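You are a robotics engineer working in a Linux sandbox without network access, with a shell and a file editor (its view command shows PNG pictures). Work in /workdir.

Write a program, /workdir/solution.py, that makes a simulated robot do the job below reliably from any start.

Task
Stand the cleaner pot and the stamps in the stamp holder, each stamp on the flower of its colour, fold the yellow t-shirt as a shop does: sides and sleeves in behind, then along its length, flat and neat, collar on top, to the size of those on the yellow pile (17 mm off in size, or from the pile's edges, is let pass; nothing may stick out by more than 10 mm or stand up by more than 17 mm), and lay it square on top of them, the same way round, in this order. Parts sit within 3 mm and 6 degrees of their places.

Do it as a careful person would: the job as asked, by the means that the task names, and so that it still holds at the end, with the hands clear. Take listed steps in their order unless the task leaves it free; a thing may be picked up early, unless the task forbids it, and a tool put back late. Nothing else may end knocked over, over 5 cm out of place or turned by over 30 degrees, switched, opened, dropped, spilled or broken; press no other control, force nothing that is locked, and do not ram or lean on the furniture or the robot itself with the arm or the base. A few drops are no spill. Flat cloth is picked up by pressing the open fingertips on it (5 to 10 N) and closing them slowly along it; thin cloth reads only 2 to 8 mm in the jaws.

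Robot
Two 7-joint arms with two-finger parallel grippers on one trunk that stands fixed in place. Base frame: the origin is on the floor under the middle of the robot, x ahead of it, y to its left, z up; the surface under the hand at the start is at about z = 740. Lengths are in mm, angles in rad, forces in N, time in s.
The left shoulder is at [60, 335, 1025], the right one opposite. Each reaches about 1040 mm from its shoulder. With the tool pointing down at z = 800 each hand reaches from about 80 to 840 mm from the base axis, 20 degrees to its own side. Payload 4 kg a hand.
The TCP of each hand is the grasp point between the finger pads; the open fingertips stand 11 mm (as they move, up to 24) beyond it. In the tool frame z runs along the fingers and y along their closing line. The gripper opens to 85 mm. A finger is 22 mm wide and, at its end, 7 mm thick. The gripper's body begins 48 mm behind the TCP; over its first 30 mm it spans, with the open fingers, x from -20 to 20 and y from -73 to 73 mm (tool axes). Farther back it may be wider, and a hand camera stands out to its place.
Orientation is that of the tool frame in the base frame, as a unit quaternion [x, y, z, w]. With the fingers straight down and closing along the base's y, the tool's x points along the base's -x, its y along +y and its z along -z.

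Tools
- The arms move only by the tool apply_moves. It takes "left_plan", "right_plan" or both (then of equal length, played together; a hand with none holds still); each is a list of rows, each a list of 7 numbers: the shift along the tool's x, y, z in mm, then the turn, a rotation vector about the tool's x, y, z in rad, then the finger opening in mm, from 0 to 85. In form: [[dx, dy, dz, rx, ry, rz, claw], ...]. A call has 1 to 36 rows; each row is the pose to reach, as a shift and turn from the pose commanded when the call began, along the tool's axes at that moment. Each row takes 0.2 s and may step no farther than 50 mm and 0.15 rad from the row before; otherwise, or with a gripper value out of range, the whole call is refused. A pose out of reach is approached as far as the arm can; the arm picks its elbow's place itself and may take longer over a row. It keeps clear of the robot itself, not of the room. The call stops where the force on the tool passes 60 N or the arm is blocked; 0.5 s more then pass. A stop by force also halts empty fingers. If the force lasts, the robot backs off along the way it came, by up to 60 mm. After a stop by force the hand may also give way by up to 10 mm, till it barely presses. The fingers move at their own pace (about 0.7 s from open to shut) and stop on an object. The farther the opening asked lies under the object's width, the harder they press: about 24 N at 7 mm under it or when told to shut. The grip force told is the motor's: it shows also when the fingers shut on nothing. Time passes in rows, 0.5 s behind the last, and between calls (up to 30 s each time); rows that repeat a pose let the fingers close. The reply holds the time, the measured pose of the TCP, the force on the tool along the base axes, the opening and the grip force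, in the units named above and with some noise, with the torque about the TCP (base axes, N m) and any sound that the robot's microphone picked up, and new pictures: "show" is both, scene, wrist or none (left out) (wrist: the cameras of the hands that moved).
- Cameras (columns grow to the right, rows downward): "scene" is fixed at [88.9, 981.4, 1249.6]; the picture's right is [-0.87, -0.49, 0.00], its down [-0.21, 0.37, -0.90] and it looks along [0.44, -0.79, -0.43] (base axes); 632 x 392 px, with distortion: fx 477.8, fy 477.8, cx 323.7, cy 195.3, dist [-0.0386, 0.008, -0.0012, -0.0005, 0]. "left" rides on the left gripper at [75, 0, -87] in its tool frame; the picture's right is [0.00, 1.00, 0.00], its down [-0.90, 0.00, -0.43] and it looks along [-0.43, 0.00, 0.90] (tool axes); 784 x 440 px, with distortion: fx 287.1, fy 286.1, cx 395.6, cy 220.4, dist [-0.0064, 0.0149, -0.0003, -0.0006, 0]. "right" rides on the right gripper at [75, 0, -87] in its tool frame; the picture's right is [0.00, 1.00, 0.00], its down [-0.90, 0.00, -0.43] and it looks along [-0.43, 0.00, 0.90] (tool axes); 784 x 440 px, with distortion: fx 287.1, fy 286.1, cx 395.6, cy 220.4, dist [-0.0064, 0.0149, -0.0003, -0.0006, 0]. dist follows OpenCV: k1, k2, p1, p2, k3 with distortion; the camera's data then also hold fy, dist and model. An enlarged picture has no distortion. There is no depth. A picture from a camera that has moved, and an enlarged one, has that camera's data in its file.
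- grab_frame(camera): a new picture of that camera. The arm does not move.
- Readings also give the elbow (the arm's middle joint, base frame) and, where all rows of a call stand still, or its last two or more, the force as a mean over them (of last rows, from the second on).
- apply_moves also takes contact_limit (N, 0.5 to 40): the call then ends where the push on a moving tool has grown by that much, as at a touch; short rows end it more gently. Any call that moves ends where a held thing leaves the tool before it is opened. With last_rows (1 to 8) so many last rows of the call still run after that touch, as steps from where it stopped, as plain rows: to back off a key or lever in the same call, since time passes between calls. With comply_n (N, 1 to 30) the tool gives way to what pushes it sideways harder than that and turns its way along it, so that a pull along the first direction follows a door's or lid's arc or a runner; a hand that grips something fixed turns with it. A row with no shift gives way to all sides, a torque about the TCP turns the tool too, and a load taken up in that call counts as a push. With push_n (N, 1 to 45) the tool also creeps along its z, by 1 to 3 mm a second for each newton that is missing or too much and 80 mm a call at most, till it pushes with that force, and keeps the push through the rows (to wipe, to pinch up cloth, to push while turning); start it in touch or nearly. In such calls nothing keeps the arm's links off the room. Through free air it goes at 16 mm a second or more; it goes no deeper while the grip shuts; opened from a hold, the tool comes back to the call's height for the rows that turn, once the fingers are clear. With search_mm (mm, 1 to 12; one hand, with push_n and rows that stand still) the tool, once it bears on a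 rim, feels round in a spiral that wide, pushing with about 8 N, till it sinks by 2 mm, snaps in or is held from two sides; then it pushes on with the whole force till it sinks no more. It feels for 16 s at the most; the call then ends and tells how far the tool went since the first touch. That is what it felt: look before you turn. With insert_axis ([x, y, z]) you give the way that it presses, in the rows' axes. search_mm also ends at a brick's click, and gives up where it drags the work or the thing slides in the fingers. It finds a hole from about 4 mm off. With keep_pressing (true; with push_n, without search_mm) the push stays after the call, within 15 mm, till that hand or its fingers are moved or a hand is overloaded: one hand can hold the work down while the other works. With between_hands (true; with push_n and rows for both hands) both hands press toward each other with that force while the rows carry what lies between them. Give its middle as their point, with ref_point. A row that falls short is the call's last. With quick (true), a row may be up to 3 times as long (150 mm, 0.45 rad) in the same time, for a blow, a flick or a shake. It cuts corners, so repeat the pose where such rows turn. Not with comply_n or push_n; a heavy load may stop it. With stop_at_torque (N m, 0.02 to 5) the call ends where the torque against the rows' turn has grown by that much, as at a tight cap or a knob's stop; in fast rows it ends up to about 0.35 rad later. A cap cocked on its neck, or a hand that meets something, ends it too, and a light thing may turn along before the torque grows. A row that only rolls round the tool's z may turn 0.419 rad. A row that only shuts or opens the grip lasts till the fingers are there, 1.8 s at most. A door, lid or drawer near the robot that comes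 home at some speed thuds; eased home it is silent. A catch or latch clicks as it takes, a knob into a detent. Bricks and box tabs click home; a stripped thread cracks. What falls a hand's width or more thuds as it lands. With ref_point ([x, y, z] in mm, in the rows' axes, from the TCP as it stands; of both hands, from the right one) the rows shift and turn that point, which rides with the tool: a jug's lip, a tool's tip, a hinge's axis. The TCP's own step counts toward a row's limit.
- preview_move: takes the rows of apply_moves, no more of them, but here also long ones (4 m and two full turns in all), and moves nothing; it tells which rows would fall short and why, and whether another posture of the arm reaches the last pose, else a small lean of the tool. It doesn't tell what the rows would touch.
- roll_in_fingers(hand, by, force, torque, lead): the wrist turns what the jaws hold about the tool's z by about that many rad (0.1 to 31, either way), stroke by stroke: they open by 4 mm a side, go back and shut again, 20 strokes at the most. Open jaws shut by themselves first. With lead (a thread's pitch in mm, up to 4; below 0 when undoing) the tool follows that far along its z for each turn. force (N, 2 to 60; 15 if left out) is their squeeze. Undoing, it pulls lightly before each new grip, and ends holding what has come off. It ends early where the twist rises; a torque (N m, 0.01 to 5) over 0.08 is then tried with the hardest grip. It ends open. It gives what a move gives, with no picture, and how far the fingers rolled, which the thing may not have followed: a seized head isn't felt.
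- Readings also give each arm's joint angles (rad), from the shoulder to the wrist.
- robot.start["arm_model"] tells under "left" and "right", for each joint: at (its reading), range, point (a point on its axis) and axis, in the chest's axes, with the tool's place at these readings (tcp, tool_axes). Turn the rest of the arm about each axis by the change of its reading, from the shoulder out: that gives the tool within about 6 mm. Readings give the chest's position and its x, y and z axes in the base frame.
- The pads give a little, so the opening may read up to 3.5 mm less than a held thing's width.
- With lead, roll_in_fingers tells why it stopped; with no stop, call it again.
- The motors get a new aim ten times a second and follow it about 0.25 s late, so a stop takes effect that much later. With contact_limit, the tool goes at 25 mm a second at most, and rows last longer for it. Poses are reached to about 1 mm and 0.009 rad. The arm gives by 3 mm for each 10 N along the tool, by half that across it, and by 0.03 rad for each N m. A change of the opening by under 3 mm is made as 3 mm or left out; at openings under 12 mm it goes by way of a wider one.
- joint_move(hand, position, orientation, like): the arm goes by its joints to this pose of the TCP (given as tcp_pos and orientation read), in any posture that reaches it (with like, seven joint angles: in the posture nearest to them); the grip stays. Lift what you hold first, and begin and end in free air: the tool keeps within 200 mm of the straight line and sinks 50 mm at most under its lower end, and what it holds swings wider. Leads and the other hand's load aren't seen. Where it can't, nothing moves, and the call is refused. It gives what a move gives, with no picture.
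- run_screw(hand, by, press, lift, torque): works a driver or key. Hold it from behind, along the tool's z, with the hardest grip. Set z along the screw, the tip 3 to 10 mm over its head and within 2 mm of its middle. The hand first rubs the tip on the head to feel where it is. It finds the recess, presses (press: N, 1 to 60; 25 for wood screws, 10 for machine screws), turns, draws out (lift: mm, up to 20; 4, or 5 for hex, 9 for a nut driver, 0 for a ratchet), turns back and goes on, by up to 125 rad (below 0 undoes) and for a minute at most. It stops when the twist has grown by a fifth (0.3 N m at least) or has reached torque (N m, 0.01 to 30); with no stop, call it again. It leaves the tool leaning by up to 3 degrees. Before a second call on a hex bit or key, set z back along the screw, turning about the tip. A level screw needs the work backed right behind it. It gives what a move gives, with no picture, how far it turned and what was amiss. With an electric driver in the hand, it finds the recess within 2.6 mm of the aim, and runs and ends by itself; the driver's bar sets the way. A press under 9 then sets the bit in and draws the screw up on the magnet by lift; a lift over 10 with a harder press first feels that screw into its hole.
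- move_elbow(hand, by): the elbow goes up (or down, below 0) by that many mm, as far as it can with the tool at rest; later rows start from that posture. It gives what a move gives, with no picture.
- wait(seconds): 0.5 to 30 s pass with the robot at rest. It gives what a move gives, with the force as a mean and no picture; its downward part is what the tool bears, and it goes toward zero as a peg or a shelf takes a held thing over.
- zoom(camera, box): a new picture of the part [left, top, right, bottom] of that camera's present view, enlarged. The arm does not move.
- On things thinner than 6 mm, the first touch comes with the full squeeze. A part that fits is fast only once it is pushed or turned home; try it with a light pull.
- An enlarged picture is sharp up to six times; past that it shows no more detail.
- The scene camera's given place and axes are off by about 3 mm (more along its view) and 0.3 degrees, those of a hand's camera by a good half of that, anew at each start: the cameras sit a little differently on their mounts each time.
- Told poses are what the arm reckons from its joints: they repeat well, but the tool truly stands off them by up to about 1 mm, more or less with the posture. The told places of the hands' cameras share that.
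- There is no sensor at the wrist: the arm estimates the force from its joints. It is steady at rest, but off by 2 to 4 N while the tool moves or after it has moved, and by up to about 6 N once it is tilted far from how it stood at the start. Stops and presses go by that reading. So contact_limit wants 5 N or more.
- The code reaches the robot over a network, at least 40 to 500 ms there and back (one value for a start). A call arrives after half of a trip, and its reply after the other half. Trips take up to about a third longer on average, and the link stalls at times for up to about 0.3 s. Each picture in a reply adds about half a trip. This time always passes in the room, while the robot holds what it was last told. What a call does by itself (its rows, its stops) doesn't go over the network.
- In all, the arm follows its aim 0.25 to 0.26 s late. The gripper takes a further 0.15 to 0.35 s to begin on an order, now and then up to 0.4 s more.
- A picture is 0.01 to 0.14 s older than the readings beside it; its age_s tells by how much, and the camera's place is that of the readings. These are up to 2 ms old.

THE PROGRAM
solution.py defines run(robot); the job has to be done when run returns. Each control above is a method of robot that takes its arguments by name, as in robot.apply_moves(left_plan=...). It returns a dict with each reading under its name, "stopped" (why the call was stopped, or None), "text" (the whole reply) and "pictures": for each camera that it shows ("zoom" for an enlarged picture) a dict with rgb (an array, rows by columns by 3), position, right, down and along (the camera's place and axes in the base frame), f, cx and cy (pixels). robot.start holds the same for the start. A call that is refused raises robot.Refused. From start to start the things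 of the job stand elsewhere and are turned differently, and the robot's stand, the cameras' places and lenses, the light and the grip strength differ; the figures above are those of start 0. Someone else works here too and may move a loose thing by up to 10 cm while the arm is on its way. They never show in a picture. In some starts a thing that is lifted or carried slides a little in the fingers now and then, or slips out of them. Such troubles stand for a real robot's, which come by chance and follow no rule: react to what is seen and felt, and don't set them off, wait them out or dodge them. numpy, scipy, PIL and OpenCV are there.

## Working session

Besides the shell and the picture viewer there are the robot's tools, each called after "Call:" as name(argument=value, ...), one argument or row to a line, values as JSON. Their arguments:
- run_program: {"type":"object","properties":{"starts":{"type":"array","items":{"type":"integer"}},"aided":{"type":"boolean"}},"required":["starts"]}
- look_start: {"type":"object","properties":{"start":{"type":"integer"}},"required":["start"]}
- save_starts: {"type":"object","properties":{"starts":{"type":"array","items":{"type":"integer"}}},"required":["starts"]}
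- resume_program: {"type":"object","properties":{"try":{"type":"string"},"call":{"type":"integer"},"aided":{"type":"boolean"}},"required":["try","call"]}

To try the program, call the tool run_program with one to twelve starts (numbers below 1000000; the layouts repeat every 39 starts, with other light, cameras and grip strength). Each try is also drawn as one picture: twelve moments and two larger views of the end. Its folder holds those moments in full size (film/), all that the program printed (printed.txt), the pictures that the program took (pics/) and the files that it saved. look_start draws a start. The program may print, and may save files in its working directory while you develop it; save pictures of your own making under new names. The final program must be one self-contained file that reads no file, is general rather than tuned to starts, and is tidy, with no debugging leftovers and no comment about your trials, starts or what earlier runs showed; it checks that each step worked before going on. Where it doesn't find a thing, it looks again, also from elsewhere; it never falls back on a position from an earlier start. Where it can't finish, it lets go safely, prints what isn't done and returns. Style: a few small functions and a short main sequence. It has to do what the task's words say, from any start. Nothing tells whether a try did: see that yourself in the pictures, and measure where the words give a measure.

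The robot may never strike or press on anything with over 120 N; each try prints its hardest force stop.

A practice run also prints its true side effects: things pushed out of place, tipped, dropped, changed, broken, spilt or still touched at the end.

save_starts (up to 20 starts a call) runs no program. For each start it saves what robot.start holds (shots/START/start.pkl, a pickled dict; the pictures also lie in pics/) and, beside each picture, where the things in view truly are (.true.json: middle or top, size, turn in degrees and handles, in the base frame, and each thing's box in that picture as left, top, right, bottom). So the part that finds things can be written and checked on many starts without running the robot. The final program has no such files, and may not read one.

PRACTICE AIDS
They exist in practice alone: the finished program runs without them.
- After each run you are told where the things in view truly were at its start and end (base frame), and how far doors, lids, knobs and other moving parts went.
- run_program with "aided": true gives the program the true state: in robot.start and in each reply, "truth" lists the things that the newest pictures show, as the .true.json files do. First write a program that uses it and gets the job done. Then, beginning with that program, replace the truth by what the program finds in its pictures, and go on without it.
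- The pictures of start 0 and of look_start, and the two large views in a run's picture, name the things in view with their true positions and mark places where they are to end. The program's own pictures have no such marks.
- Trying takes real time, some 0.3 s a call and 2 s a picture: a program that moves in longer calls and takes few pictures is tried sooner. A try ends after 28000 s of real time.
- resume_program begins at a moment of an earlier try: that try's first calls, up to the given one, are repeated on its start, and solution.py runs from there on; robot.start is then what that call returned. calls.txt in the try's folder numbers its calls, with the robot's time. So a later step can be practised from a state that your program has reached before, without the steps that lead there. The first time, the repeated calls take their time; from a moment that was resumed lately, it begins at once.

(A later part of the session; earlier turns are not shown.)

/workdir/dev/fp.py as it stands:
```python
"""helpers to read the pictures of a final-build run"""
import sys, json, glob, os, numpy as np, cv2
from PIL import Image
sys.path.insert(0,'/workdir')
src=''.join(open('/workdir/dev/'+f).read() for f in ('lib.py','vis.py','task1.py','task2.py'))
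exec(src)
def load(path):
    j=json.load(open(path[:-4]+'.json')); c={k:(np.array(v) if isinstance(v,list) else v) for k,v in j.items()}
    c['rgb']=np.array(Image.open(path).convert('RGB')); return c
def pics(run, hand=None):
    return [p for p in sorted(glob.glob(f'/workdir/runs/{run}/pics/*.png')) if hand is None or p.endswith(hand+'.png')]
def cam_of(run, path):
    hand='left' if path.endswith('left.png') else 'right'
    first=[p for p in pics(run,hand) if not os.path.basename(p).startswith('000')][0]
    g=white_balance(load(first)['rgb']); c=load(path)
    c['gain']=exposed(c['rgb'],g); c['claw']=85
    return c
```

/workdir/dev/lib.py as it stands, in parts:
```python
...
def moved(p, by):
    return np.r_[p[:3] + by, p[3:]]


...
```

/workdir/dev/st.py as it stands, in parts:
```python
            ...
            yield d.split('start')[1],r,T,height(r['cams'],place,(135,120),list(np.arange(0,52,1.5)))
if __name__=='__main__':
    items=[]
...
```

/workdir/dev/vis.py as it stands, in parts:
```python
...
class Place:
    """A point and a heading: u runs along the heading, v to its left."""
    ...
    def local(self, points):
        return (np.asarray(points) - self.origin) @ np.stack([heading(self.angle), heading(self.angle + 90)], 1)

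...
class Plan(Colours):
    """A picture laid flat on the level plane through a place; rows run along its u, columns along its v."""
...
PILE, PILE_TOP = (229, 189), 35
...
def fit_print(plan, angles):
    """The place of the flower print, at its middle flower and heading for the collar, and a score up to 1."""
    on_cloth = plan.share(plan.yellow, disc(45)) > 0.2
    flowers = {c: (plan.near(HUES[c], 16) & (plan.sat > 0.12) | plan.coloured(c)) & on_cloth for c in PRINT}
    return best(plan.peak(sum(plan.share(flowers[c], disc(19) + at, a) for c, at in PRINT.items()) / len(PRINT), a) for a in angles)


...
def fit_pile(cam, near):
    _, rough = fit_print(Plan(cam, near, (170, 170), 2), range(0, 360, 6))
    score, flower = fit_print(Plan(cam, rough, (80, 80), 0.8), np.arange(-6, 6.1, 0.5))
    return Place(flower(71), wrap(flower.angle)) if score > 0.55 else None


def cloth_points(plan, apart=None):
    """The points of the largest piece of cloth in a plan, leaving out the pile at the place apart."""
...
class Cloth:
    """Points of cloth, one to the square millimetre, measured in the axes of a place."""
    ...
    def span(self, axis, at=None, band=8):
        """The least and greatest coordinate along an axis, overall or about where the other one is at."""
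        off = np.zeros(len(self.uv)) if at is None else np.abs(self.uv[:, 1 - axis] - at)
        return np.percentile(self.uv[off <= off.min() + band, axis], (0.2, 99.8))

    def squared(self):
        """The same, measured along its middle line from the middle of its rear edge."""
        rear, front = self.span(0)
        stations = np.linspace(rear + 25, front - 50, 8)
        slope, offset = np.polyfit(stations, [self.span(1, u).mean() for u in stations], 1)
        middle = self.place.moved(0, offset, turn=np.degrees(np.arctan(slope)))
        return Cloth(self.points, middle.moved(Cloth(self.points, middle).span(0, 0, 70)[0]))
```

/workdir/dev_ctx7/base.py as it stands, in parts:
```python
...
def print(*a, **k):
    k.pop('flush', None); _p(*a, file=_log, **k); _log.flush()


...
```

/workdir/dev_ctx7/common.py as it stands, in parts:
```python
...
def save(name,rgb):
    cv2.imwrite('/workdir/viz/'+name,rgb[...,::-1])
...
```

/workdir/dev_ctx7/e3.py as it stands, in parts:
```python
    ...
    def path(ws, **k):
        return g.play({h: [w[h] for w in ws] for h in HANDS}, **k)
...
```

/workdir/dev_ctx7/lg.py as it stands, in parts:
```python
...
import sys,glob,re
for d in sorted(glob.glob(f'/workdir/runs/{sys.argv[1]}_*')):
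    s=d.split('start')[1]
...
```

View /workdir/viz/s.png

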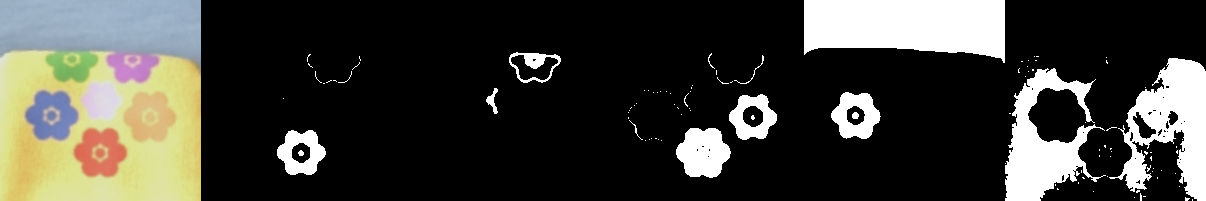

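```bash
cd /workdir; cat dev/wrap.py; cat dev/build.sh dev/sub.py dev/var.py; tail -62 runs/033_start2012/calls.txt | head -32 | tr '\n' ';'
```

```text
# ---- dev wrapper
import time, pickle, inspect, functools
np.set_printoptions(precision=1, suppress=True, linewidth=220)
T0 = time.time(); _p = print; _log = open('log.txt', 'w'); REC = []; G = {}; P = {}
def print(*a, **k):
    if str(a[0]).startswith('Not done'): _p(*a)
    _p(*a, file=_log); _log.flush()
KEY = {(400, 541): 0, (552, 621): 1, (398, 452): 2, (386, 388): 3, (401, 403): 4, (333, 562): 5, (352, 396): 6, (336, 517): 7, (444, 577): 8, (433, 594): 9, (376, 505): 10, (349, 375): 11, (464, 371): 12, (514, 565): 13, (415, 442): 14, (444, 487): 15, (379, 442): 16, (468, 467): 17, (503, 541): 18, (480, 456): 19, (457, 510): 20, (379, 431): 21, (307, 425): 22, (536, 365): 23, (520, 453): 24, (426, 487): 25, (304, 340): 26, (409, 368): 27, (493, 490): 28, (313, 452): 29, (482, 420): 30, (515, 540): 31, (413, 539): 32, (472, 506): 33, (330, 434): 34, (410, 354): 35, (416, 332): 36, (567, 612): 37, (372, 547): 38}
def layout(robot):
    t = next((t for t in robot.start.get('truth') or [] if t['name'].startswith('red')), None)
    return KEY[min(KEY, key=lambda k: np.linalg.norm(np.array(k) - t['centre'][:2]))] if t else -1
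def short(x):
    if isinstance(x, Place): return f'P({x.origin[0]:.1f},{x.origin[1]:.1f},{x.origin[2]:.0f},{x.angle:.1f})'
    if isinstance(x, Thing): return x.name
    if isinstance(x, Cloth):
        if x.span(1)[1] < 180: x = x.squared()
        r, f = x.span(0)
        return f'Cloth {short(x.place)} area {len(x.uv)} u {r:.0f}..{f:.0f} v ' + ' '.join('%.0f:%.0f..%.0f' % (u, *x.span(1, u)) for u in np.linspace(r + 15, f - 45, 5)) + ' ends ' + ' '.join('%d:%.0f..%.0f' % (v, *x.span(0, v, 4)) for v in (-74, 0, 74))
    if isinstance(x, (tuple, list)): return '(' + ' '.join(map(short, x)) + ')'
    if isinstance(x, dict): return '{cam}' if 'rgb' in x else '{' + ' '.join(f'{k}:{short(v)}' for k, v in x.items()) + '}'
    if isinstance(x, (float, np.floating)): return f'{x:.2f}'
    return '' if isinstance(x, (Rig, Holder)) else str(x)
def stage(): return '/'.join(f.function for f in inspect.stack(0)[::-1] if f.function in STAGES)
def traced(name, owner=None, args=False, after=None):
    f = getattr(owner, name) if owner else globals()[name]
    @functools.wraps(f)
    def g(*a, **k):
        r = f(*a, **k); rig = G['rig']
        print(f"[{rig.read['time']:.0f}s {time.time()-T0:.0f}r #{G['n']}] {name}", short(a) if args else '', '->', short(r), after(rig, *a) if after else '')
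        return r
    setattr(owner, name, g) if owner else globals().__setitem__(name, g)
STAGES = ('find_pile', 'find_shirt', 'measure', 'stack', 'search', 'held_place', 'pick', 'insert', 'find', 'fold_shirt', 'bring_nearer', 'lacks', 'rescue', 'advance', 'set_down', 'transfer', 'lies_square', 'pat', 'carry', 'lay', 'fold_length', 'fold_side', 'lay_on_pile', 'slide_nearer')
class Spy:
    def __init__(s, robot): s.r = robot; s.start = robot.start; s.Refused = robot.Refused
    def __getattr__(s, name):
        def call(**k):
            G['n'] += 1
            try: r = getattr(s.r, name)(**k)
            except s.Refused as e: print('  !! refused', f"#{G['n']}", name, stage(), str(e)[:200]); raise
            if r.get('truth'): G['truth'] = r['truth']
            odd = [l[:230] for l in r['text'].split('\n') if 'out of reach' in l]
            if (r.get('stopped') and 'contact_limit' not in k) or odd: print('  !!', f"#{G['n']}", name, stage(), r.get('stopped'), odd, r['left_elbow'], r['right_elbow'], r['left_tcp_pos'], r['right_tcp_pos'])
            return r
        return call
_look = Rig.look
def look(self, hand, centre=None, radius=None):
    cam = _look(self, hand, centre, radius)
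    REC.append(dict(tag=stage(), n=G['n'], hand=hand, cam=cam, truth=G.pop('truth', None), at=self.at(hand), width=self.width(hand))); G['last'] = REC[-1]
    pickle.dump(REC[-1], open('rec.pkl', 'ab'))
    return cam
Rig.look = look
_init = Rig.__init__
def init(self, robot): _init(self, robot); G['rig'] = self
Rig.__init__ = init
def true_of(word, full=False):
    t = next((t for t in G['last']['truth'] or [] if t['name'].startswith(word)), None)
    return t and (t if full else [t[k] for k in (('top_z',) if 'corners' in t else ('centre', 'yaw', 'tilt'))])
def snap(rig, c, r=300, word=''):
    cam = rig.robot.start['pictures']['scene']; m = project(cam, c); k = r * cam["f"] / np.linalg.norm(np.asarray(c) - cam["position"]); h, w = cam["rgb"].shape[:2]
    z = rig.robot.zoom(camera="scene", box=[int(max(0, m[0] - k)), int(max(0, m[1] - k * .62)), int(min(w, m[0] + k)), int(min(h, m[1] + k * .62))])
    T = G.pop('truth', None); pickle.dump(dict(tag='snap', n=G['n'], cam=z['pictures']['zoom'], truth=T), open('rec.pkl', 'ab'))
    if word and not any(t['name'].startswith(word) for t in T or []): rig.robot.grab_frame(camera='left'); T = G.pop('truth', None)
    return next((t for t in T or [] if t['name'].startswith(word)), None)
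hands_of = lambda rig, *a: ' '.join(f'{h[0]}{rig.at(h)[:6]} w{rig.width(h)}' for h in HANDS)
traced('fit', Thing, after=lambda rig, t, *a: (t.name, true_of('cleaner' if t.is_pot else t.name)))
traced('refit', Holder, after=lambda rig, h, *a: (short(h.place), round(rig.nearer['left'], 1), true_of('stamp holder')))
traced('search', Rig); traced('lower', after=lambda rig, r, h, p, a: ((rig.at(h) - p)[:6], rig.width(h)))
_lift = lift
def lift(rig, hand, thing):
    if not stage().endswith('rescue'): return _lift(rig, hand, thing)
    a = rig.at(hand); rig.look(hand); rig.go({hand: [raised(a, claw=0)] * 2}); w = rig.width(hand); rig.look(hand); rig.claw[hand] = a[6]
    r = _lift(rig, hand, thing); rig.look(hand); print('lift', a[:6], w, rig.width(hand), r is not None, true_of('cleaner' if thing.is_pot else thing.name)); return r
traced('lacks', Holder); traced('spot_fallen', Thing, after=lambda rig, t, *a: (t.name, true_of('cleaner' if t.is_pot else t.name)))
traced('reach_round', after=lambda rig, r, h, a: (h, a, rig.at(h)[2] - a[2])); traced('drag', after=lambda rig, r, h, a, by, f: (h, a, by))
for n in ('insert', 'rescue', 'bring_nearer', 'find_shirt', 'lies_flat', 'is_strip', 'lay_again', 'held_place'): traced(n)
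traced('find_pile', after=lambda *a: true_of('folded')); traced('measure', after=lambda *a: true_of('yellow'))
_pinch = pinch
def pinch(rig, grips, *a, **k): G['grips'] = grips; return _pinch(rig, grips, *a, **k)
traced('holds', after=lambda rig, *a: ' '.join(f'{h[0]} aim{p[3:]} got{(rig.at(h) - p)[:3]} w{rig.width(h)} elb{np.array(rig.read[h + "_elbow"]).astype(int)}' for h, p in G['grips'].items()))
traced('follow', after=hands_of); 
def stereo(rig, hand, centre, tag, radius=160, yaw=180):
    arm = rig.arms[hand]; p = arm.viewpoint(centre, 330, yaw); cams = []
    for d in ((0, 0, 0), (-20, 60, 0), (-20, -60, 0), (-70, 0, 0)):
        rig.travel(**{hand: arm.eased(moved(p, d))}); cams.append(_look(rig, hand, centre, radius))
    T = G.pop('truth', None); pickle.dump(dict(tag=tag, n=G['n'], cams=cams, centre=centre, truth=T), open('stereo.pkl', 'ab'))
    t = next((t for t in T or [] if t['name'].startswith('yellow')), None); print('stereo', tag, t and t['top_z'])
def cloth_at(rig, tag, centre, r):
    pile = G['pile']; t = snap(rig, centre, r, 'yellow')
    if t: print(tag, pile.local(t['corners']).ravel(), 'hem', pile.local(t['own_corners'][:2]).ravel(), 'neck', pile.local(t['neck']), t['top_z'])
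_stack = stack
def stack(rig, cloth, hem, pile, *a): G['pile'] = pile; return _stack(rig, cloth, hem, pile, *a)
_carry = Hold.carry
def carry(s, *a): r = _carry(s, *a); cloth_at(s.rig, 'hang', G['pile'](-100, 0, 90), 220); return r
Hold.carry = carry
def pile_now(rig, tag):
    if not P.get('watch') or 'stack' not in stage(): return
    rig.robot.grab_frame(camera='scene'); T = G.pop('truth', None) or []
    print('watch', tag, [t['centre'][:2] for t in T if t['name'].startswith('folded')], np.array(rig.read['left_ft_force']), np.array(rig.read['right_ft_force']), hands_of(rig))
_go = Rig.go
def go(rig, ways, *a, **k):
    if P.get('watch') and 'stack' in stage() and 'pile' in G and np.linalg.norm(np.atleast_2d(list(ways.values())[0])[-1][:2] - G['pile']()[:2]) < 200 and 'carry' not in stage():
        ways = {h: np.atleast_2d(w) for h, w in ways.items()}; n = len(next(iter(ways.values())))
        for a_, b_ in ([(0, 8), (8, 14), (14, 17), (17, 20)] if n == 20 else [(0, n)]):
            r = _go(rig, {h: w[a_:b_] for h, w in ways.items()}, *a, **k); pile_now(rig, f'{list(ways)} {a_}:{b_}')
        return r
    return _go(rig, ways, *a, **k)
Rig.go = go
_pat = pat
def pat(rig, pile):
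    rig.travel(); cloth_at(rig, 'first', pile(), 170); _pat(rig, pile); rig.travel(); cloth_at(rig, 'patted', pile(), 170)
    if P.get('stereo'): stereo(rig, 'right', pile(0, 0, 30), 'patted')
traced('lies_square')
_travel = Rig.travel; RNG = np.random.default_rng(int(time.time() * 1e3) % 2**31); DROPPED = set()
def travel(rig, **goals):
    f = next((f for f in inspect.stack(0) if f.function in ('insert', 'bring_nearer')), None)
    for h, p in goals.items():
        if f and P.get('drops') and rig.claw[h] == 0 and rig.width(h) > 15 and (name := f.frame.f_locals['thing'].name) not in DROPPED:
            if h == 'left' or not P.get('near'): DROPPED.add(name)
            if (RNG.random() < P['drops'] or name == 'pot') and not (P.get('near') and h == 'right'):
                a = rig.over(h, rig.at(h)); m = a + (rig.over(h, p) - a) * RNG.uniform(0.3, 1); m[3:5] += RNG.uniform(10, 45) * heading(RNG.uniform(0, 360))[:2]; m = rig.arms[h].eased(m)
                if P.get('near') and h == 'left':
                    H = f.frame.f_locals['holder'].place; d = 95 + RNG.uniform(22, 45) + 8 * (name == 'pot'); s = RNG.uniform(-70, 70)
                    m[:3] = H(*((-d, s) if RNG.random() < .4 else (s, d)), 72); m[3:5] = a[3:5] + RNG.uniform(45, 55) * heading(a[5] + 180 * (RNG.random() < .5))[:2]; m = rig.arms[h].eased(m); a = [a, raised(m, 50)]
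                    rig.go({h: a}); a = m
                rig.go({h: [a, m]}); rig.go({h: [raised(m, claw=70)] * 3}); print('DROP', name, m)
    _travel(rig, **goals)
Rig.travel = travel
_fold_shirt = fold_shirt
def fold_shirt(rig, holder, pile):
    if P.get('drops'): raise Undone('drops only')
    return _fold_shirt(rig, holder, pile)
_run = run
def run(robot):
    G['n'] = 0; pickle.dump(dict(robot.start), open('start.pkl', 'wb')); n = layout(robot); P.update(VAR.get(n, {})); print('layout', n, P)
    try: _run(Spy(robot))
    except Exception: import traceback; print(traceback.format_exc()); _p('CRASH', traceback.format_exc()[-200:]); return
#!/bin/sh
cd /workdir/dev
if [ "$1" = final ]; then cat lib.py vis.py task1.py task2.py > ../solution.py; else cat lib.py vis.py task1.py task2.py wrap.py var.py $1 > ../solution.py; fi
python3 -m pyflakes ../solution.py 2>/dev/null; python3 -m py_compile ../solution.py
def sub(f,*pairs):
    f='/workdir/dev/'+f+'.py'; s=open(f).read()
    for a,b in zip(pairs[::2],pairs[1::2]):
        assert s.count(a)==1,(f,a,s.count(a)); s=s.replace(a,b)
    open(f,'w').write(s)
def between(f,a,b):
    s=open('/workdir/dev/'+f+'.py').read(); i=s.index(a); return s[i:s.index(b,i)]
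VAR = {n: dict(stereo=1) for n in range(39)}
181 305.9 s apply_moves;182 309.7 s apply_moves;183 309.8 s grab_frame;184 316.1 s apply_moves;185 317.5 s apply_moves;186 321.8 s apply_moves;187 326.0 s apply_moves;188 328.4 s apply_moves;189 333.6 s apply_moves;190 337.9 s apply_moves;191 338.0 s grab_frame;192 341.6 s apply_moves;193 344.2 s apply_moves;194 344.2 s grab_frame;195 349.1 s apply_moves;196 350.5 s apply_moves;197 360.9 s apply_moves;198 364.1 s apply_moves;199 369.8 s apply_moves;200 374.4 s apply_moves;201 377.2 s apply_moves;202 379.6 s apply_moves;203 380.4 s apply_moves;204 382.9 s apply_moves;205 388.3 s apply_moves;206 391.6 s apply_moves;207 392.8 s apply_moves;208 394.4 s apply_moves;209 395.7 s apply_moves;210 396.7 s apply_moves;211 398.5 s apply_moves;212 399.4 s apply_moves;
```

```bash
cd /workdir; cat dev/task1.py
```

```text
# ---------------------------------------------------------------- filling the holder

LIFT = 78


class Thing:
    """The pot or a stamp: its height, where it is gripped, how wide it is there, and where it was last seen."""

    def __init__(self, name):
        self.name, self.is_pot = name, name == "pot"
        self.place, self.sank_in, self.searches = None, False, count()
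        self.solid, self.top, self.waist, self.width = (POT, 58, 44, 40.5) if self.is_pot else (BLOCK, 48, 35, 23.7)
        self.label, self.ahead = ("cleaner pot", 70) if self.is_pot else (name + " stamp", -130)

    def grip(self, place, lean, height=None, depth=12):
        point, opening = place(z=self.waist if height is None else height), self.width + (30 if self.is_pot else 22)
        return backed(pose(point, place.angle + 180, opening, lean * heading(place.angle)), -depth)

    def turns(self, arm, place):
        """The ways round in which the thing may stand at a place, the handiest first."""
        ahead = bearing(place.origin - arm.shoulder)
        angles = ahead + np.array([0, 30, -30, 60, -60]) if self.is_pot else [wrap(place.angle, 180)]
        return [Place(place.origin, a) for a in angles]

    def plan(self, arm, sources, targets):
        """The least lean of the hand with which it reaches both a source and a target: strain, lean, source, target."""
        def handiest(places, lean):
            strains = [max(0, *(arm.strain(raised(self.grip(p, lean), z)) for z in (0, LIFT))) for p in places]
            return min(strains), places[np.argmin(strains)]
        plans = [(handiest(sources, lean), handiest(targets, lean), lean) for lean in TILTS[:90:3] if lean > -25]
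        return min(((max(a[0], b[0]), lean, a[1], b[1]) for a, b, lean in plans), key=lambda plan: plan[0])

    def spot(self, cam, holder):
        """Roughly where the thing is, standing on the table or fallen."""
        standing = spot_pot(cam, holder) if self.is_pot else spot_stamp(cam, self.name, holder)
        return standing or (self.spot_fallen(cam, holder) or [None])[0]

    def spot_fallen(self, cam, holder, near=None):
        """The place of its waist and whether it lies, if it lies on its side or stands on the holder or the t-shirt; else None."""
        found = []
        for base, lying in ((0, True), (22, True), (3, False), (18, False)):
            height = base + (self.width / 2 if lying else self.top - 5)
            plan = Plan(cam, on_table(near).moved(z=height, turn=-near.angle), (110, 110), 1) if near else whole_table(cam, height, 2)
            on_holder = np.abs(holder.local(plan.place(plan.u, plan.v))).max(-1) < 93
            alone = plan.share(plan.bare | plan.yellow if lying else plan.yellow, disc(30), rim=36) > 0.3
            beside = ~on_holder & alone & (plan.share(plan.table(), disc(20)) > 0.3) & clear_of_prints(plan, holder, self.name)
            score, place = (match_lying if lying else match_standing)(plan, self.name, on_holder if base > 10 else beside)
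            found.append((score, place if lying else place.moved(z=self.waist - self.top + 5), lying))
        score, place, lying = best(found)
        return (place, lying) if score > 0.7 else None

    def fit(self, cam, near, rough=False):
        """The exact place in a close picture, or None."""
        if self.is_pot:
            share, place = fit_outline(cam, POT, near, 13 if rough else 8)
        else:
            share, place = fit_stamp(cam, near) if rough else fit_outline(cam, BLOCK, near, 5)
        return place if share > 0.4 and (self.is_pot or knob_colour(cam, place) == self.name) else None

    def stands_at(self, cam, pocket):
        """Whether its top shows right over the pocket. As glare may hide a knob, the block will do for a stamp felt to sink in."""
        score, top = match_standing(Plan(cam, pocket.moved(z=self.top - 3), (45, 45), 0.5), self.name)
        off = np.hypot(*pocket.local(top()))
        if self.sank_in and not self.is_pot and shows_block(cam, pocket, self.name):
            return score < 0.68 or off < 7
        return score > 0.68 and off < 4.5

    def is_held(self, rig, hand):
        return abs(rig.width(hand) - self.width) < 3.5


class Holder:
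    """The stamp holder and which thing belongs in which of its pockets."""

    def __init__(self, rig):
        self.rig = rig
        cam = self.find()
        _, fitted = fit_outline(cam, HOLDER, self.place, 5, any_height=True)
        rig.nearer["left"] += (TABLE - fitted.origin[2]) / cam["along"][2]
        score, colours, self.place = best(read_labels(cam, self.place.moved(turn=a)) for a in (0, 90, 180, -90))
        if score < 0.15:
            raise Undone("the flowers in the stamp holder cannot be made out")
        self.pockets = dict(zip(map(Thing, ["pot"] + colours), [POT_POCKET] + POCKETS))

    def look(self, reach=6):
        """A close picture of the holder, or None if it is not in its place."""
        self.rig.travel(left=self.rig.arms["left"].viewpoint(self.place(), 290))
        cam = self.rig.look("left", self.place(), 125)
        return cam if self.refit(cam, reach) else None

    def find(self, angle=0.0):
        for _ in range(3):
            rough = self.rig.search(["left"], spot_holder, "stamp holder")
            self.place = Place(rough.origin, angle + wrap(rough.angle - angle, 90))
            if cam := self.look(12):
                return cam
        raise Undone("the stamp holder cannot be made out")

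    def refit(self, cam, reach=6):
        share, place = fit_outline(cam, HOLDER, self.place, reach)
        if share > 0.25:
            self.place = place
        return share > 0.25

    def pocket(self, thing):
        return self.place.moved(*self.pockets[thing], POCKET_FLOOR)

    def lacks(self):
        cam = self.look() or self.find(self.place.angle)
        return [thing for thing in self.pockets if not thing.stands_at(cam, self.pocket(thing))]


def carried(p, source, target):
    """The pose that a hand comes to as what it holds goes from one place to another."""
    turn = Place((0, 0, 0), target.angle - source.angle)
    return pose(target(*source.local(p[:3]), p[2] - source.origin[2]), p[5] + turn.angle, p[6], turn(*p[3:5]))


def held_place(rig, hand, thing, place, p):
    """Where the thing is now, which was at a place when the hand had the pose p."""
    now = rig.at(hand)
    near = Place(now[:3] + (turn_of(now) * turn_of(p).inv()).apply(place.origin - p[:3]), place.angle + now[5] - p[5])
    share, fitted = fit_outline(rig.look(hand, near(z=15), 40), thing.solid, near, 4)
    return fitted if share > 0.15 else near


def lift(rig, hand, thing):
    """Shuts the fingers on a thing and lifts it. Gives the pose of the grip, or None, with the fingers open, if it is not held."""
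    opening = rig.claw[hand]
    rig.go({hand: [raised(rig.at(hand), claw=0)] * 2})
    gripped = rig.at(hand)
    if thing.is_held(rig, hand) and rig.go({hand: raised(gripped, LIFT)}) and thing.is_held(rig, hand):
        return gripped
    rig.go({hand: [raised(rig.at(hand), claw=opening)] * 2})
    return None


def pick(rig, hand, thing, targets):
    """Lifts a standing thing. Gives the place where it hangs and the target that suits the grip, or None if it was not there."""
    arm, above = rig.arms[hand], thing.top - thing.waist + 20
    yaw = 180 + (thing.turns(arm, thing.place)[0].angle if thing.is_pot else 0)
    rig.travel(**{hand: arm.eased(pose(thing.place(z=thing.top + 55), yaw, 85))})
    place = thing.fit(rig.look(hand, thing.place(z=25), 60), thing.place, rough=True)
    if place is None:
        return None
    _, lean, source, target = thing.plan(arm, thing.turns(arm, place), targets)
    rig.go({hand: [raised(thing.grip(source, lean), z) for z in (LIFT, above + 4)]})
    place = thing.fit(rig.look(hand, source(z=25), 50), source)
    if place is None:
        return None
    place = Place(place.origin, source.angle if thing.is_pot else place.angle)
    grip = thing.grip(place, lean)
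    if not rig.go({hand: [raised(grip, above), grip]}, contact_limit=12) or (gripped := lift(rig, hand, thing)) is None:
        return None
    held = held_place(rig, hand, thing, place, gripped)
    return Place(held.origin, place.angle if thing.is_pot else held.angle), target


def lower(rig, hand, p, above):
    """Lowers a hand gently till what it holds touches. Gives how far above the pose that was."""
    rig.go({hand: [raised(rig.at(hand), 5), raised(p, above), raised(p, above)]})
    rig.go({hand: raised(p, above)})
    rig.go({hand: raised(p, -3)}, step=1.5, contact_limit=6)
    return rig.at(hand)[2] - p[2]


def seat(rig, thing, p):
    """Lowers a thing into its pocket; where it rests on the rim, tries a little to each side."""
    for shift in (0, (-1.2, 0, 0), (0, -1.2, 0), (0, 1.2, 0), (1.2, 0, 0)):
        above = lower(rig, "left", moved(p, shift), 14)
        if above < 4 or above > 11:
            break
    return above < 4 and thing.is_held(rig, "left")


def release(rig, hand, thing):
    p = raised(rig.at(hand), claw=thing.width + (20 if thing.is_pot else 12))
    rig.go({hand: [p, p, raised(p, 45), rig.arms[hand].eased(raised(p, LIFT))]})


def set_down(rig, hand, thing, p):
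    """Puts a thing on the table with the hand in the pose p. False if it was lost on the way."""
    rig.travel(**{hand: raised(p, LIFT, 0)})
    held = thing.is_held(rig, hand)
    if held:
        lower(rig, hand, raised(p, claw=0), 12)
    release(rig, hand, thing)
    return held


def bring_nearer(rig, thing, holder):
    """The right hand puts a thing on a patch that the left one reaches too. Gives that place, or None."""
    shoulders, first = [a.shoulder for a in rig.arms.values()], (holder.place(-170)[0], 40, 540)
    patch = rig.search(["right"], lambda cam: spot_shared_patch(cam, shoulders, holder.place), "room for the " + thing.label, first)
    picked = pick(rig, "right", thing, thing.turns(rig.arms["right"], patch))
    return patch if picked and set_down(rig, "right", thing, carried(rig.at("right"), *picked)) else None


def insert(rig, thing, holder):
    """The left hand takes a thing to its pocket; if it does not sink in there, it is put back. False if it was not found standing."""
    picked = pick(rig, "left", thing, [holder.pocket(thing)])
    if picked is None:
        return False
    held, lifted = picked[0], rig.at("left")
    rig.travel(left=raised(carried(lifted, held, holder.pocket(thing)), LIFT - POCKET_FLOOR))
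    ready = thing.is_held(rig, "left") and holder.refit(rig.look("left"))
    thing.sank_in = ready and seat(rig, thing, carried(lifted, held, holder.pocket(thing)))
    if thing.sank_in:
        release(rig, "left", thing)
    elif not set_down(rig, "left", thing, raised(lifted, -LIFT)):
        thing.place = None
    return True


def reach_round(rig, hand, p):
    """Lowers the open fingers round a thing. False if they land on something."""
    rig.travel(**{hand: raised(p, LIFT)})
    rig.go({hand: raised(p, 45)})
    rig.go({hand: p}, contact_limit=10)
    return rig.at(hand)[2] < p[2] + 8


def drag(rig, hand, p, by, force):
    """Slides what lies under the fingertips along the table."""
    rig.travel(**{hand: raised(p, 20)})
    rig.go({hand: [p] * 9 + [moved(p, by)]}, step=14, push_n=force)
    rig.go({hand: raised(rig.at(hand), 60)})


def rescue_moves(arm, thing, waist, lying, room):
    """Pairs of a grip and a set-down: one takes a fallen thing to the room; if it lies, one more turns it upright by 90 degrees."""
    turns, depth, height = np.arange(-180, 181, 20), thing.width / 4, thing.width / 2 if lying else thing.waist
    start = arm.easiest(arm.eased(thing.grip(Place(waist(), wrap(waist.angle, 180) + a), 0, 0, depth)) for a in (0, -180, 180))
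    ways = [(carried(start, waist, room.moved(z=height, turn=waist.angle + a)),
             thing.grip(room.moved(turn=wrap(waist.angle + a)), -30, height, depth)) for a in turns]
    end, again = min(ways, key=lambda way: max(arm.strain(raised(p, LIFT)) for p in way))
    upright = min((thing.grip(room.moved(turn=a), 60, depth=depth) for a in turns), key=lambda p: arm.strain(raised(p, LIFT)))
    return [(start, end), (again, upright)] if lying else [(start, end)]


def rescue(rig, hand, thing, holder):
    """Stands a fallen thing on a roomy patch of table, or first draws it clear if it is hemmed in. Gives its place, or None."""
    arm, waist = rig.arms[hand], thing.place
    for distance in (320, 220):
        cam = rig.view(hand, waist(), distance)
        fallen = thing.spot_fallen(cam, holder, waist)
        if fallen is None:
            return None
        waist, lying = fallen
    room = rig.search([hand], lambda cam: spot_room(cam, arm.shoulder), "room for the " + thing.label, (560, 540, 520))
    for i, (source, target) in enumerate(rescue_moves(arm, thing, waist, lying, room)):
        if not reach_round(rig, hand, source) and lying and i == 0:
            on_top = arm.eased(pose(waist(z=thing.width / 2 + 2), 180, 0))
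            drag(rig, hand, on_top, spot_clearing(cam, waist)() - on_table(waist)(), 9)
            return on_table(waist)
        if lift(rig, hand, thing) is None or not set_down(rig, hand, thing, target):
            return None
    return room


def advance(rig, thing, holder):
    """Takes a thing one step toward its pocket. Gives its new place on the table, if that is known."""
    if thing.place is None:
        hands, first = HANDS[::-1] if thing.is_pot else HANDS, (holder.place(thing.ahead)[0], 335, 540)
        thing.place = on_table(rig.search(hands, lambda cam: thing.spot(cam, holder.place), thing.label, first, next(thing.searches)))
    away = {hand: np.linalg.norm((thing.place.origin - arm.shoulder)[:2]) for hand, arm in rig.arms.items()}
    thing.sank_in = False
    if away["left"] > 870:
        return bring_nearer(rig, thing, holder) or rescue(rig, "right", thing, holder.place)
    return thing.place if insert(rig, thing, holder) else rescue(rig, min(away, key=away.get), thing, holder.place)


def fill_holder(rig, holder):
    tries = Counter()
    while lacking := holder.lacks():
        thing = lacking[0]
        tries[thing] += 1
        if tries[thing] > 14:
            raise Undone(f"the {thing.label} cannot be put in its pocket")
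        thing.place = advance(rig, thing, holder)
```

```bash
cd /workdir; grep -ln "start.pkl" dev/*.py; cat dev/start7.py | cut -c1-200; cat dev/op4.py | cut -c1-220; cat dev/piles.py | head -20; cat dev/slid.py
```

```text
dev/common.py
dev/light.py
dev/wrap.py
START = {'arm_model': {'left': {'at': [0.32236, 0.47909, 0.99868, 1.60675, -0.41591, 1.28509, -2.39686], 'range': [[-3.05433, 3.05433], [-2.19911, 2.19911], [-3.05433, 3.05433], [0.03491, 2.53073], [-
"""op4.py RUN..: last pinch, widths in the hang"""
import sys,glob,re
for run in sys.argv[1:]:
  for d in sorted(glob.glob(f'/workdir/runs/{run}_*')):
    L=open(d+'/log.txt').read().split('\n'); k=[i for i,l in enumerate(L) if l.startswith('hang')]
    if not k: continue
    h=[l for l in L[:k[0]] if ' holds ' in l][-1]; f=[l for l in L[k[0]-3:k[0]+6] if ' follow ' in l]
    s=lambda x:re.sub(r'\s+',' ',x).replace('[ ','[')
    print(d.split('start')[1],L[0].split()[1],s(re.sub(r' elb\[[^\]]*\]','',h.split('True')[-1])),'| hang',[re.findall(r' w([\d.]+)',x) for x in f])
from common import *
out=[];ims=[]
for s in range(39):
    d,T=load(s); xs,ys=T['yellow t-shirt']['centre'][:2]
    best=None
    for c in ('scene','right'):
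        o=ortho(d['pictures'][c],(xs-50,ys-430),0,(260,230),775,res=4,grid=0)
        h=cv2.cvtColor(o,cv2.COLOR_RGB2HSV); m=((h[...,0]>18)&(h[...,0]<35)&(h[...,1]>90)&(h[...,2]>70)).astype(np.uint8)
        m[:,:8]=0
        m=cv2.morphologyEx(m,cv2.MORPH_CLOSE,np.ones((13,13))); m=cv2.morphologyEx(m,cv2.MORPH_OPEN,np.ones((15,15)))
        n,l,st,ce=cv2.connectedComponentsWithStats(m)
        if n>1:
            k=1+st[1:,4].argmax()
            cand=(abs(st[k,4]-2700),xs-50+260-4*ce[k,1],ys-430+230-4*ce[k,0])
            if best is None or cand<best: best=cand
    if best: 
        x,y=best[1:]; print(s,(int(xs),int(ys)),(round(x),round(y)),'dx',round(x-xs),'dy',round(y-ys),'farleft',round(np.hypot(x+100-60,y+70-335)),'nearleft',round(np.hypot(x-100-60,y+70-335)),'?' if best[0]>700 else '')
d,T=load(23)
ims=[load(s)[0]['pictures']['scene']['rgb'] for s in (23,12,27,35,24,30)]
save('o.png',np.vstack([np.hstack(ims[:3]),np.hstack(ims[3:])]))
"""slid.py RUN..: how far the pile's shirts moved, with the hands' last lay poses"""
exec(open('/workdir/dev/tv.py').read())
import re,collections
for run in sys.argv[1:]:
    by=collections.defaultdict(list)
    for d,r in recs(run+'_*'):
        F=sorted([t for t in r['truth'] or [] if t['name'].startswith('folded')],key=lambda t:-t['centre'][2])
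        if len(F)==2: by[d].append((r['tag'],np.array([t['centre'][:2] for t in F]),F[0]['yaw']))
    for d,L in by.items():
        log=open(f'/workdir/runs/{d}/log.txt').read()
        if 'patted' not in log: continue
        f=re.findall(r'follow.*',log)[-1]; f=re.sub(r'\s+',' ',f[f.index(' l['):]); f=re.sub(r'\.\d?','',f)
        print(d.replace('start',''),log.split()[1],L[0][1][0].astype(int),int(L[0][2]),'moved',(L[-1][1]-L[0][1]).astype(int).ravel(),f)
```

```bash
cd /workdir; ls -d runs/031_*; for s in $(ls -d runs/031_*); do grep -l "watch" $s/log.txt; done; grep -h "^watch" runs/031_start*/log.txt | head -24 | cut -c1-260
```

```text
runs/031_start1021
runs/031_start1022
runs/031_start1024
runs/031_start1026
runs/031_start1036
runs/031_start1037
runs/031_start1054
runs/031_start1057
runs/031_start1068
runs/031_start359
runs/031_start374
runs/031_start378
runs/031_start1021/log.txt
runs/031_start1022/log.txt
runs/031_start1024/log.txt
runs/031_start1026/log.txt
runs/031_start1036/log.txt
runs/031_start1037/log.txt
runs/031_start1054/log.txt
runs/031_start1057/log.txt
runs/031_start1068/log.txt
runs/031_start359/log.txt
runs/031_start374/log.txt
runs/031_start378/log.txt
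watch ['left', 'right'] 0:8 [[612.0, -565.0], [614.0, -572.0]] [ 3.3 -9.3  0.8] [-3.9  9.4 -1.1] l[ 502.8 -519.5  891.3   39.9  -37.5  202.9] w8.4 r[ 554.8 -629.6  892.7   11.7   20.8  203.6] w7.2
watch ['left', 'right'] 8:14 [[612.0, -565.0], [614.0, -572.0]] [  4.5 -11.9   0.1] [-5.6 11.  -0.4] l[ 557.7 -496.3  806.9   35.2  -39.   203. ] w8.4 r[ 611.1 -607.5  805.4    5.7   17.7  202.7] w7.2
watch ['left', 'right'] 14:17 [[613.0, -565.0], [614.0, -572.0]] [  3.3 -12.8  -0.8] [-4.6 11.9 -0.1] l[ 578.7 -487.1  800.8   35.7  -38.9  203.1] w8.4 r[ 631.5 -598.5  800.9    5.6   17.6  203. ] w7.2
watch ['left', 'right'] 17:20 [[613.0, -565.0], [614.0, -572.0]] [  4.2 -13.4   1.8] [-5.3 12.6 -0.2] l[ 598.8 -478.5  797.7   36.6  -39.1  203. ] w8.4 r[ 651.8 -590.4  797.2    5.6   17.7  203. ] w7.2
watch ['left'] 0:5 [[613.0, -565.0], [614.0, -572.0]] [-2.9 -0.6 -0.3] [ 0.9  0.8 -0.7] l[ 580.5 -446.8  857.8   37.   -38.   203.2] w26.4 r[ 654.3 -600.6  798.8    6.1   16.5  202.5] w6.8
watch ['right'] 0:1 [[613.0, -565.0], [614.0, -572.0]] [-3.1 -1.   0. ] [ 0.   0.6 -0.9] l[ 580.4 -447.2  858.3   37.2  -38.1  203.2] w26.4 r[ 674.9 -600.1  799.3    5.5   17.6  203. ] w6.8
watch ['right'] 0:1 [[613.0, -565.0], [614.0, -572.0]] [-3.1 -0.9 -0.2] [ 0.4 -0.5  2.7] l[ 580.3 -447.1  858.4   37.2  -38.1  203.2] w26.4 r[ 674.7 -600.7  793.3    5.6   17.5  203. ] w6.8
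watch ['right'] 0:5 [[613.0, -565.0], [614.0, -572.0]] [-3.7 -1.8 -1. ] [ 1.6  0.7 -0.8] l[ 580.4 -447.2  858.2   37.2  -38.1  203.2] w26.4 r[ 677.4 -621.5  864.8    6.4   17.2  203.1] w29.6
watch ['left', 'right'] 0:8 [[656.0, -569.0], [658.0, -571.0]] [-1.2 -9.4 -1.3] [-0.6  7.1  0.8] l[ 529.4 -492.3  898.4   50.   -32.   196. ] w6.5 r[ 556.3 -601.2  890.7   31.    23.8  195.9] w7.8
watch ['left', 'right'] 8:14 [[656.0, -569.0], [658.0, -571.0]] [ -2.2 -11.1  -0.5] [-0.1 11.1  0.1] l[ 592.7 -472.6  807.    34.3  -38.8  196. ] w6.5 r[ 617.  -584.5  803.6   18.5   19.7  195.8] w7.8
watch ['left', 'right'] 14:17 [[656.0, -569.0], [658.0, -571.0]] [ -2.4 -11.4   0.7] [-1.8  9.3 -0.5] l[ 615.6 -466.8  802.6   35.2  -39.2  195.9] w6.5 r[ 639.  -579.   800.6   18.7   20.   196.1] w7.8
watch ['left', 'right'] 17:20 [[656.0, -569.0], [658.0, -571.0]] [ -1.  -10.7   0.1] [-3.7  9.4  1.3] l[ 635.9 -460.   797.3   37.1  -40.1  195.9] w6.5 r[ 660.  -572.4  798.2   18.5   20.2  196.2] w7.8
watch ['left'] 0:5 [[656.0, -569.0], [658.0, -571.0]] [-2.8  0.1  1.5] [-0.4  1.7 -0.3] l[ 622.2 -426.8  858.5   37.3  -39.2  196.4] w26.4 r[ 659.9 -583.4  798.6   18.8   18.6  195.7] w7.8
watch ['right'] 0:1 [[657.0, -569.0], [659.0, -571.0]] [-2.7  0.2  2. ] [-0.6  2.3  0.4] l[ 622.2 -426.9  858.4   37.4  -39.2  196.4] w26.4 r[ 714.1 -607.1  799.1   18.5   19.8  196. ] w7.8
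watch ['right'] 0:1 [[657.0, -569.0], [659.0, -571.0]] [-2.8 -0.1  2. ] [-1.8 -1.3  4.8] l[ 622.1 -426.9  858.4   37.4  -39.2  196.4] w26.4 r[ 715.8 -607.7  796.1   18.9   20.1  196. ] w7.8
watch ['right'] 0:5 [[657.0, -569.0], [659.0, -571.0]] [-2.9  0.3  1.8] [-0.3 -0.8 -0.8] l[ 622.2 -427.   858.2   37.4  -39.4  196.3] w26.4 r[ 711.6 -629.2  865.1   18.9   20.1  196. ] w30.4
watch ['left', 'right'] 0:8 [[656.0, -569.0], [658.0, -571.0]] [ 0.4 -9.5 -1.9] [ 0.5  8.3 -1.6] l[ 531.9 -486.6  900.8   49.5  -31.4  195.6] w6.7 r[ 566.1 -611.1  895.3   26.7   22.6  196. ] w8.4
watch ['left', 'right'] 8:14 [[656.0, -569.0], [658.0, -571.0]] [  0.1 -12.2   0.8] [-0.9 10.5 -1. ] l[ 597.9 -465.5  808.3   34.   -37.8  196.4] w6.7 r[ 629.9 -592.8  804.6   12.5   18.3  195.8] w8.7
watch ['left', 'right'] 14:17 [[656.0, -569.0], [658.0, -571.0]] [ -0.2 -12.2   0.3] [-1.4 10.8 -0.3] l[ 621.  -458.5  800.3   35.3  -38.6  195.8] w6.7 r[ 651.4 -585.9  800.    12.4   18.3  195.8] w8.7
watch ['left', 'right'] 17:20 [[656.0, -569.0], [658.0, -571.0]] [ -0.8 -11.5  -0.5] [-2.   9.5  0.3] l[ 643.4 -452.7  798.1   37.5  -40.1  196.1] w6.7 r[ 673.4 -580.5  797.2   12.7   18.   196.3] w8.7
watch ['left'] 0:5 [[656.0, -569.0], [658.0, -571.0]] [-0.4 -3.5 -1. ] [ 0.3  1.1 -1.8] l[ 629.  -420.6  859.8   37.6  -39.1  196.4] w25.5 r[ 673.  -590.   798.4   13.1   17.1  196. ] w8.1
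watch ['right'] 0:1 [[656.0, -569.0], [658.0, -571.0]] [-0.6 -3.1 -0.5] [ 0.7  0.7 -2.6] l[ 629.4 -420.8  860.1   37.7  -39.3  196.4] w25.5 r[ 724.5 -612.2  799.3   12.4   18.   195.9] w8.1
watch ['right'] 0:1 [[656.0, -569.0], [658.0, -571.0]] [-0.6 -3.1 -0.5] [-1.4  0.4  2.5] l[ 629.3 -420.7  860.1   37.7  -39.3  196.4] w25.5 r[ 724.9 -612.2  794.7   12.9   18.4  196.1] w8.1
watch ['right'] 0:5 [[656.0, -569.0], [658.0, -571.0]] [ 0.5 -2.3  0.8] [-0.3  0.7 -3.9] l[ 629.3 -420.9  859.9   37.6  -39.2  196.4] w25.5 r[ 721.7 -632.8  864.    15.5   16.9  196.1] w29.9
```

```bash
cd /workdir; mkdir -p dev_ctx8; cp dev/{lib,vis,task1,task2,wrap}.py dev_ctx8/; python3 - <<'E'
exec(open('/workdir/dev/fp.py').read())
run='033_start2012'
P=pics(run); print([os.path.basename(p)[:-4] for p in P][-12:])
pile=fit_pile(cam_of(run,P[-2]),Place((656,-569,775),16)); print(pile(),pile.angle)
def meas(p,place,length,across,h):
    cam=cam_of(run,p); middle = place.moved(length / 2, np.mean(across), h)
    return Cloth(cloth_points(Plan(cam, middle, (length / 2 + 50, np.ptp(across) / 2 + 30), 1), pile), place)
c=cam_of(run,P[-4]); print(c['position'])
strip=Place((c['position'][0],c['position'][1]+225,740),-90)
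cl=meas(P[-4],strip,450,(-125,125),6).squared(); print(cl.place(),cl.place.angle,cl.span(0))
pk=meas(P[-3],cl.place.moved(190,turn=180),220,(-125,125),12).squared(); print(pk.place(),pk.place.angle,pk.span(0),pk.place.local(cl.place())[0])
cam=cam_of(run,P[-1]); top=pile.moved(z=22); pl=Plan(cam,top,(170,150),0.5)
im=(np.clip(pl.rgb,0,1)*255).astype(np.uint8).copy(); cv2.rectangle(im,(300-189,340-229),(300+189,340+229),(255,0,0),1)
Image.fromarray(im[::-1,::-1]).save('viz/s.png')
E
```

```text
['183_zoom', '187_right', '189_right', '191_right', '193_right', '196_right', '207_right', '217_right', '226_left', '230_right', '278_right', '281_zoom']
[ 658.51765345 -571.3380494   775.        ] 17.5
[ 571.1   23.9 1121. ]
[567.17322814 145.07079038 740.        ] -91.68372329374299 [  1.02989077 220.30724709]Traceback (most recent call last):
  File "<stdin>", line 11, in <module>
  File "<stdin>", line 7, in meas
  File "<string>", line 620, in cloth_points
Undone: the t-shirt is not where it was laid
```

View /workdir/viz/s.png

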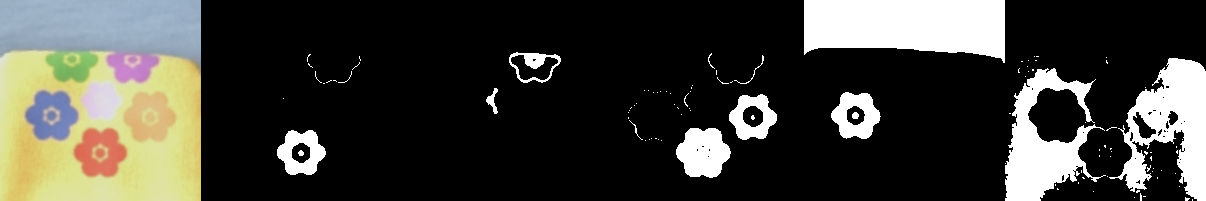

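```bash
cd /workdir; cat > dev/fin.py <<'E'
"""fin.py RUN [starts]: ortho of the last pile picture of final-build runs, with the pile box as last fitted"""
exec(open('/workdir/dev/fp.py').read())
def final(run):
    P=pics(run,'right'); before,after=cam_of(run,P[-2]),cam_of(run,P[-1])
    near=Place(np.r_[(before['position']+360*(before['along']-0.25*before['down']))[:2],775],0)
    pile=fit_pile(before,near)
    return pile,before,after
if __name__=='__main__':
    ims=[]
    for d in sorted(glob.glob(f'/workdir/runs/{sys.argv[1]}_*')):
        run=os.path.basename(d)
        if sys.argv[2:] and run.split('start')[1] not in sys.argv[2:]: continue
        pile,before,cam=final(run)
        if pile is None: print(run,'no pile'); continue
        top=pile.moved(z=22); pl=Plan(cam,top,(150,130),1)
        cl=Cloth(cloth_points(Plan(cam, top, (170, 150), 1)), top); s,fl=fit_print(Plan(cam, top.moved(-60), (80, 80), 1), range(-12, 13, 2))
        print(run,pile()[:2].round(),round(pile.angle),'edges',(np.r_[cl.span(0), cl.span(1)] - np.outer(PILE, (-0.5, 0.5)).ravel()).round(),'print',round(s,2),top.local(fl()).round(),round(fl.angle-top.angle))
        im=(np.clip(pl.rgb,0,1)*255).astype(np.uint8)[::-1,::-1].copy(); cv2.rectangle(im,(130-94,150-114),(130+94,150+114),(255,0,0),1)
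        cv2.putText(im,run.split('start')[1],(3,14),0,.5,(255,255,255),1); ims.append(im)
    n=min(len(ims),4); ims+=[ims[0]*0]*(-len(ims)%n)
    Image.fromarray(np.vstack([np.hstack(ims[i:i+n]) for i in range(0,len(ims),n)])).save('/workdir/viz/s.png')
E
python3 dev/fin.py 033; python3 - <<'E'
exec(open('/workdir/dev/fp.py').read())
run='033_start2012'
P=[p for p in pics(run) if 'zoom' not in p]
pile=Place((658.5,-571.3,775),17.5)
def meas(p,place,length,across,h):
    cam=cam_of(run,p); middle = place.moved(length / 2, np.mean(across), h)
    return Cloth(cloth_points(Plan(cam, middle, (length / 2 + 50, np.ptp(across) / 2 + 30), 1), pile), place)
c=cam_of(run,P[-4]); print(P[-4],c['position'])
strip=Place((c['position'][0],c['position'][1]+225,740),-90)
cl=meas(P[-4],strip,450,(-125,125),6).squared(); print(cl.place(),cl.place.angle,cl.span(0))
pk=meas(P[-3],cl.place.moved(190,turn=180),220,(-125,125),12).squared(); print(pk.place(),pk.place.angle,pk.span(0),pk.place.local(cl.place())[0])
E
```

```text
033_start2000 [ 502. -542.] -22 edges [12.  4.  1.  1.] print 0.75 [-47.  -5.] 0
033_start2001 [ 611. -562.] 22 edges [ 5.  2. -3.  3.] print 0.78 [-57.   6.] 0
033_start2002 [ 626. -350.] -12 edges [ 10.   2.   2. -10.] print 0.78 [-54.  -9.] 0
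033_start2003 [ 533. -471.] 8 edges [10.  4. -6. -6.] print 0.76 [-48. -10.] 0
033_start2004 [ 530. -449.] -6 edges [11.  4. -7. -4.] print 0.76 [-52.  -2.] -6
033_start2005 [ 488. -553.] 16 edges [16.  6. -8. -1.] print 0.79 [-50.  -1.] 0
033_start2006 [466.  37.] 93 edges [ 33.  -6.   6. -11.] print 0.63 [-44.   3.] 0
033_start2007 [ 591. -320.] 16 edges [10.  0.  4.  6.] print 0.81 [-54.   1.] 0
033_start2008 [ 586. -412.] -2 edges [ 7. -2.  4.  4.] print 0.79 [-58.   4.] 0
033_start2009 [ 612. -393.] 3 edges [10. -1. -7. -2.] print 0.81 [-58.  -1.] 0
033_start2010 [ 517. -493.] -12 edges [ 9.  6. -4. -3.] print 0.79 [-54.  -1.] 0
033_start2012 [ 656. -566.] 16 edges [ 0. -6.  1. -8.] print 0.77 [-67.  -5.] 0
/workdir/runs/033_start2012/pics/217_right.png [ 587.5 -120.3 1113.7]
[568.71981551 104.53181724 740.        ] -89.24629282074221 [-4.25466836e-01  4.29572214e+02]
[561.69096985 -73.67753158 740.        ] 88.83859308069007 [  0.30599274 216.19400913] 178.31520560224718
```

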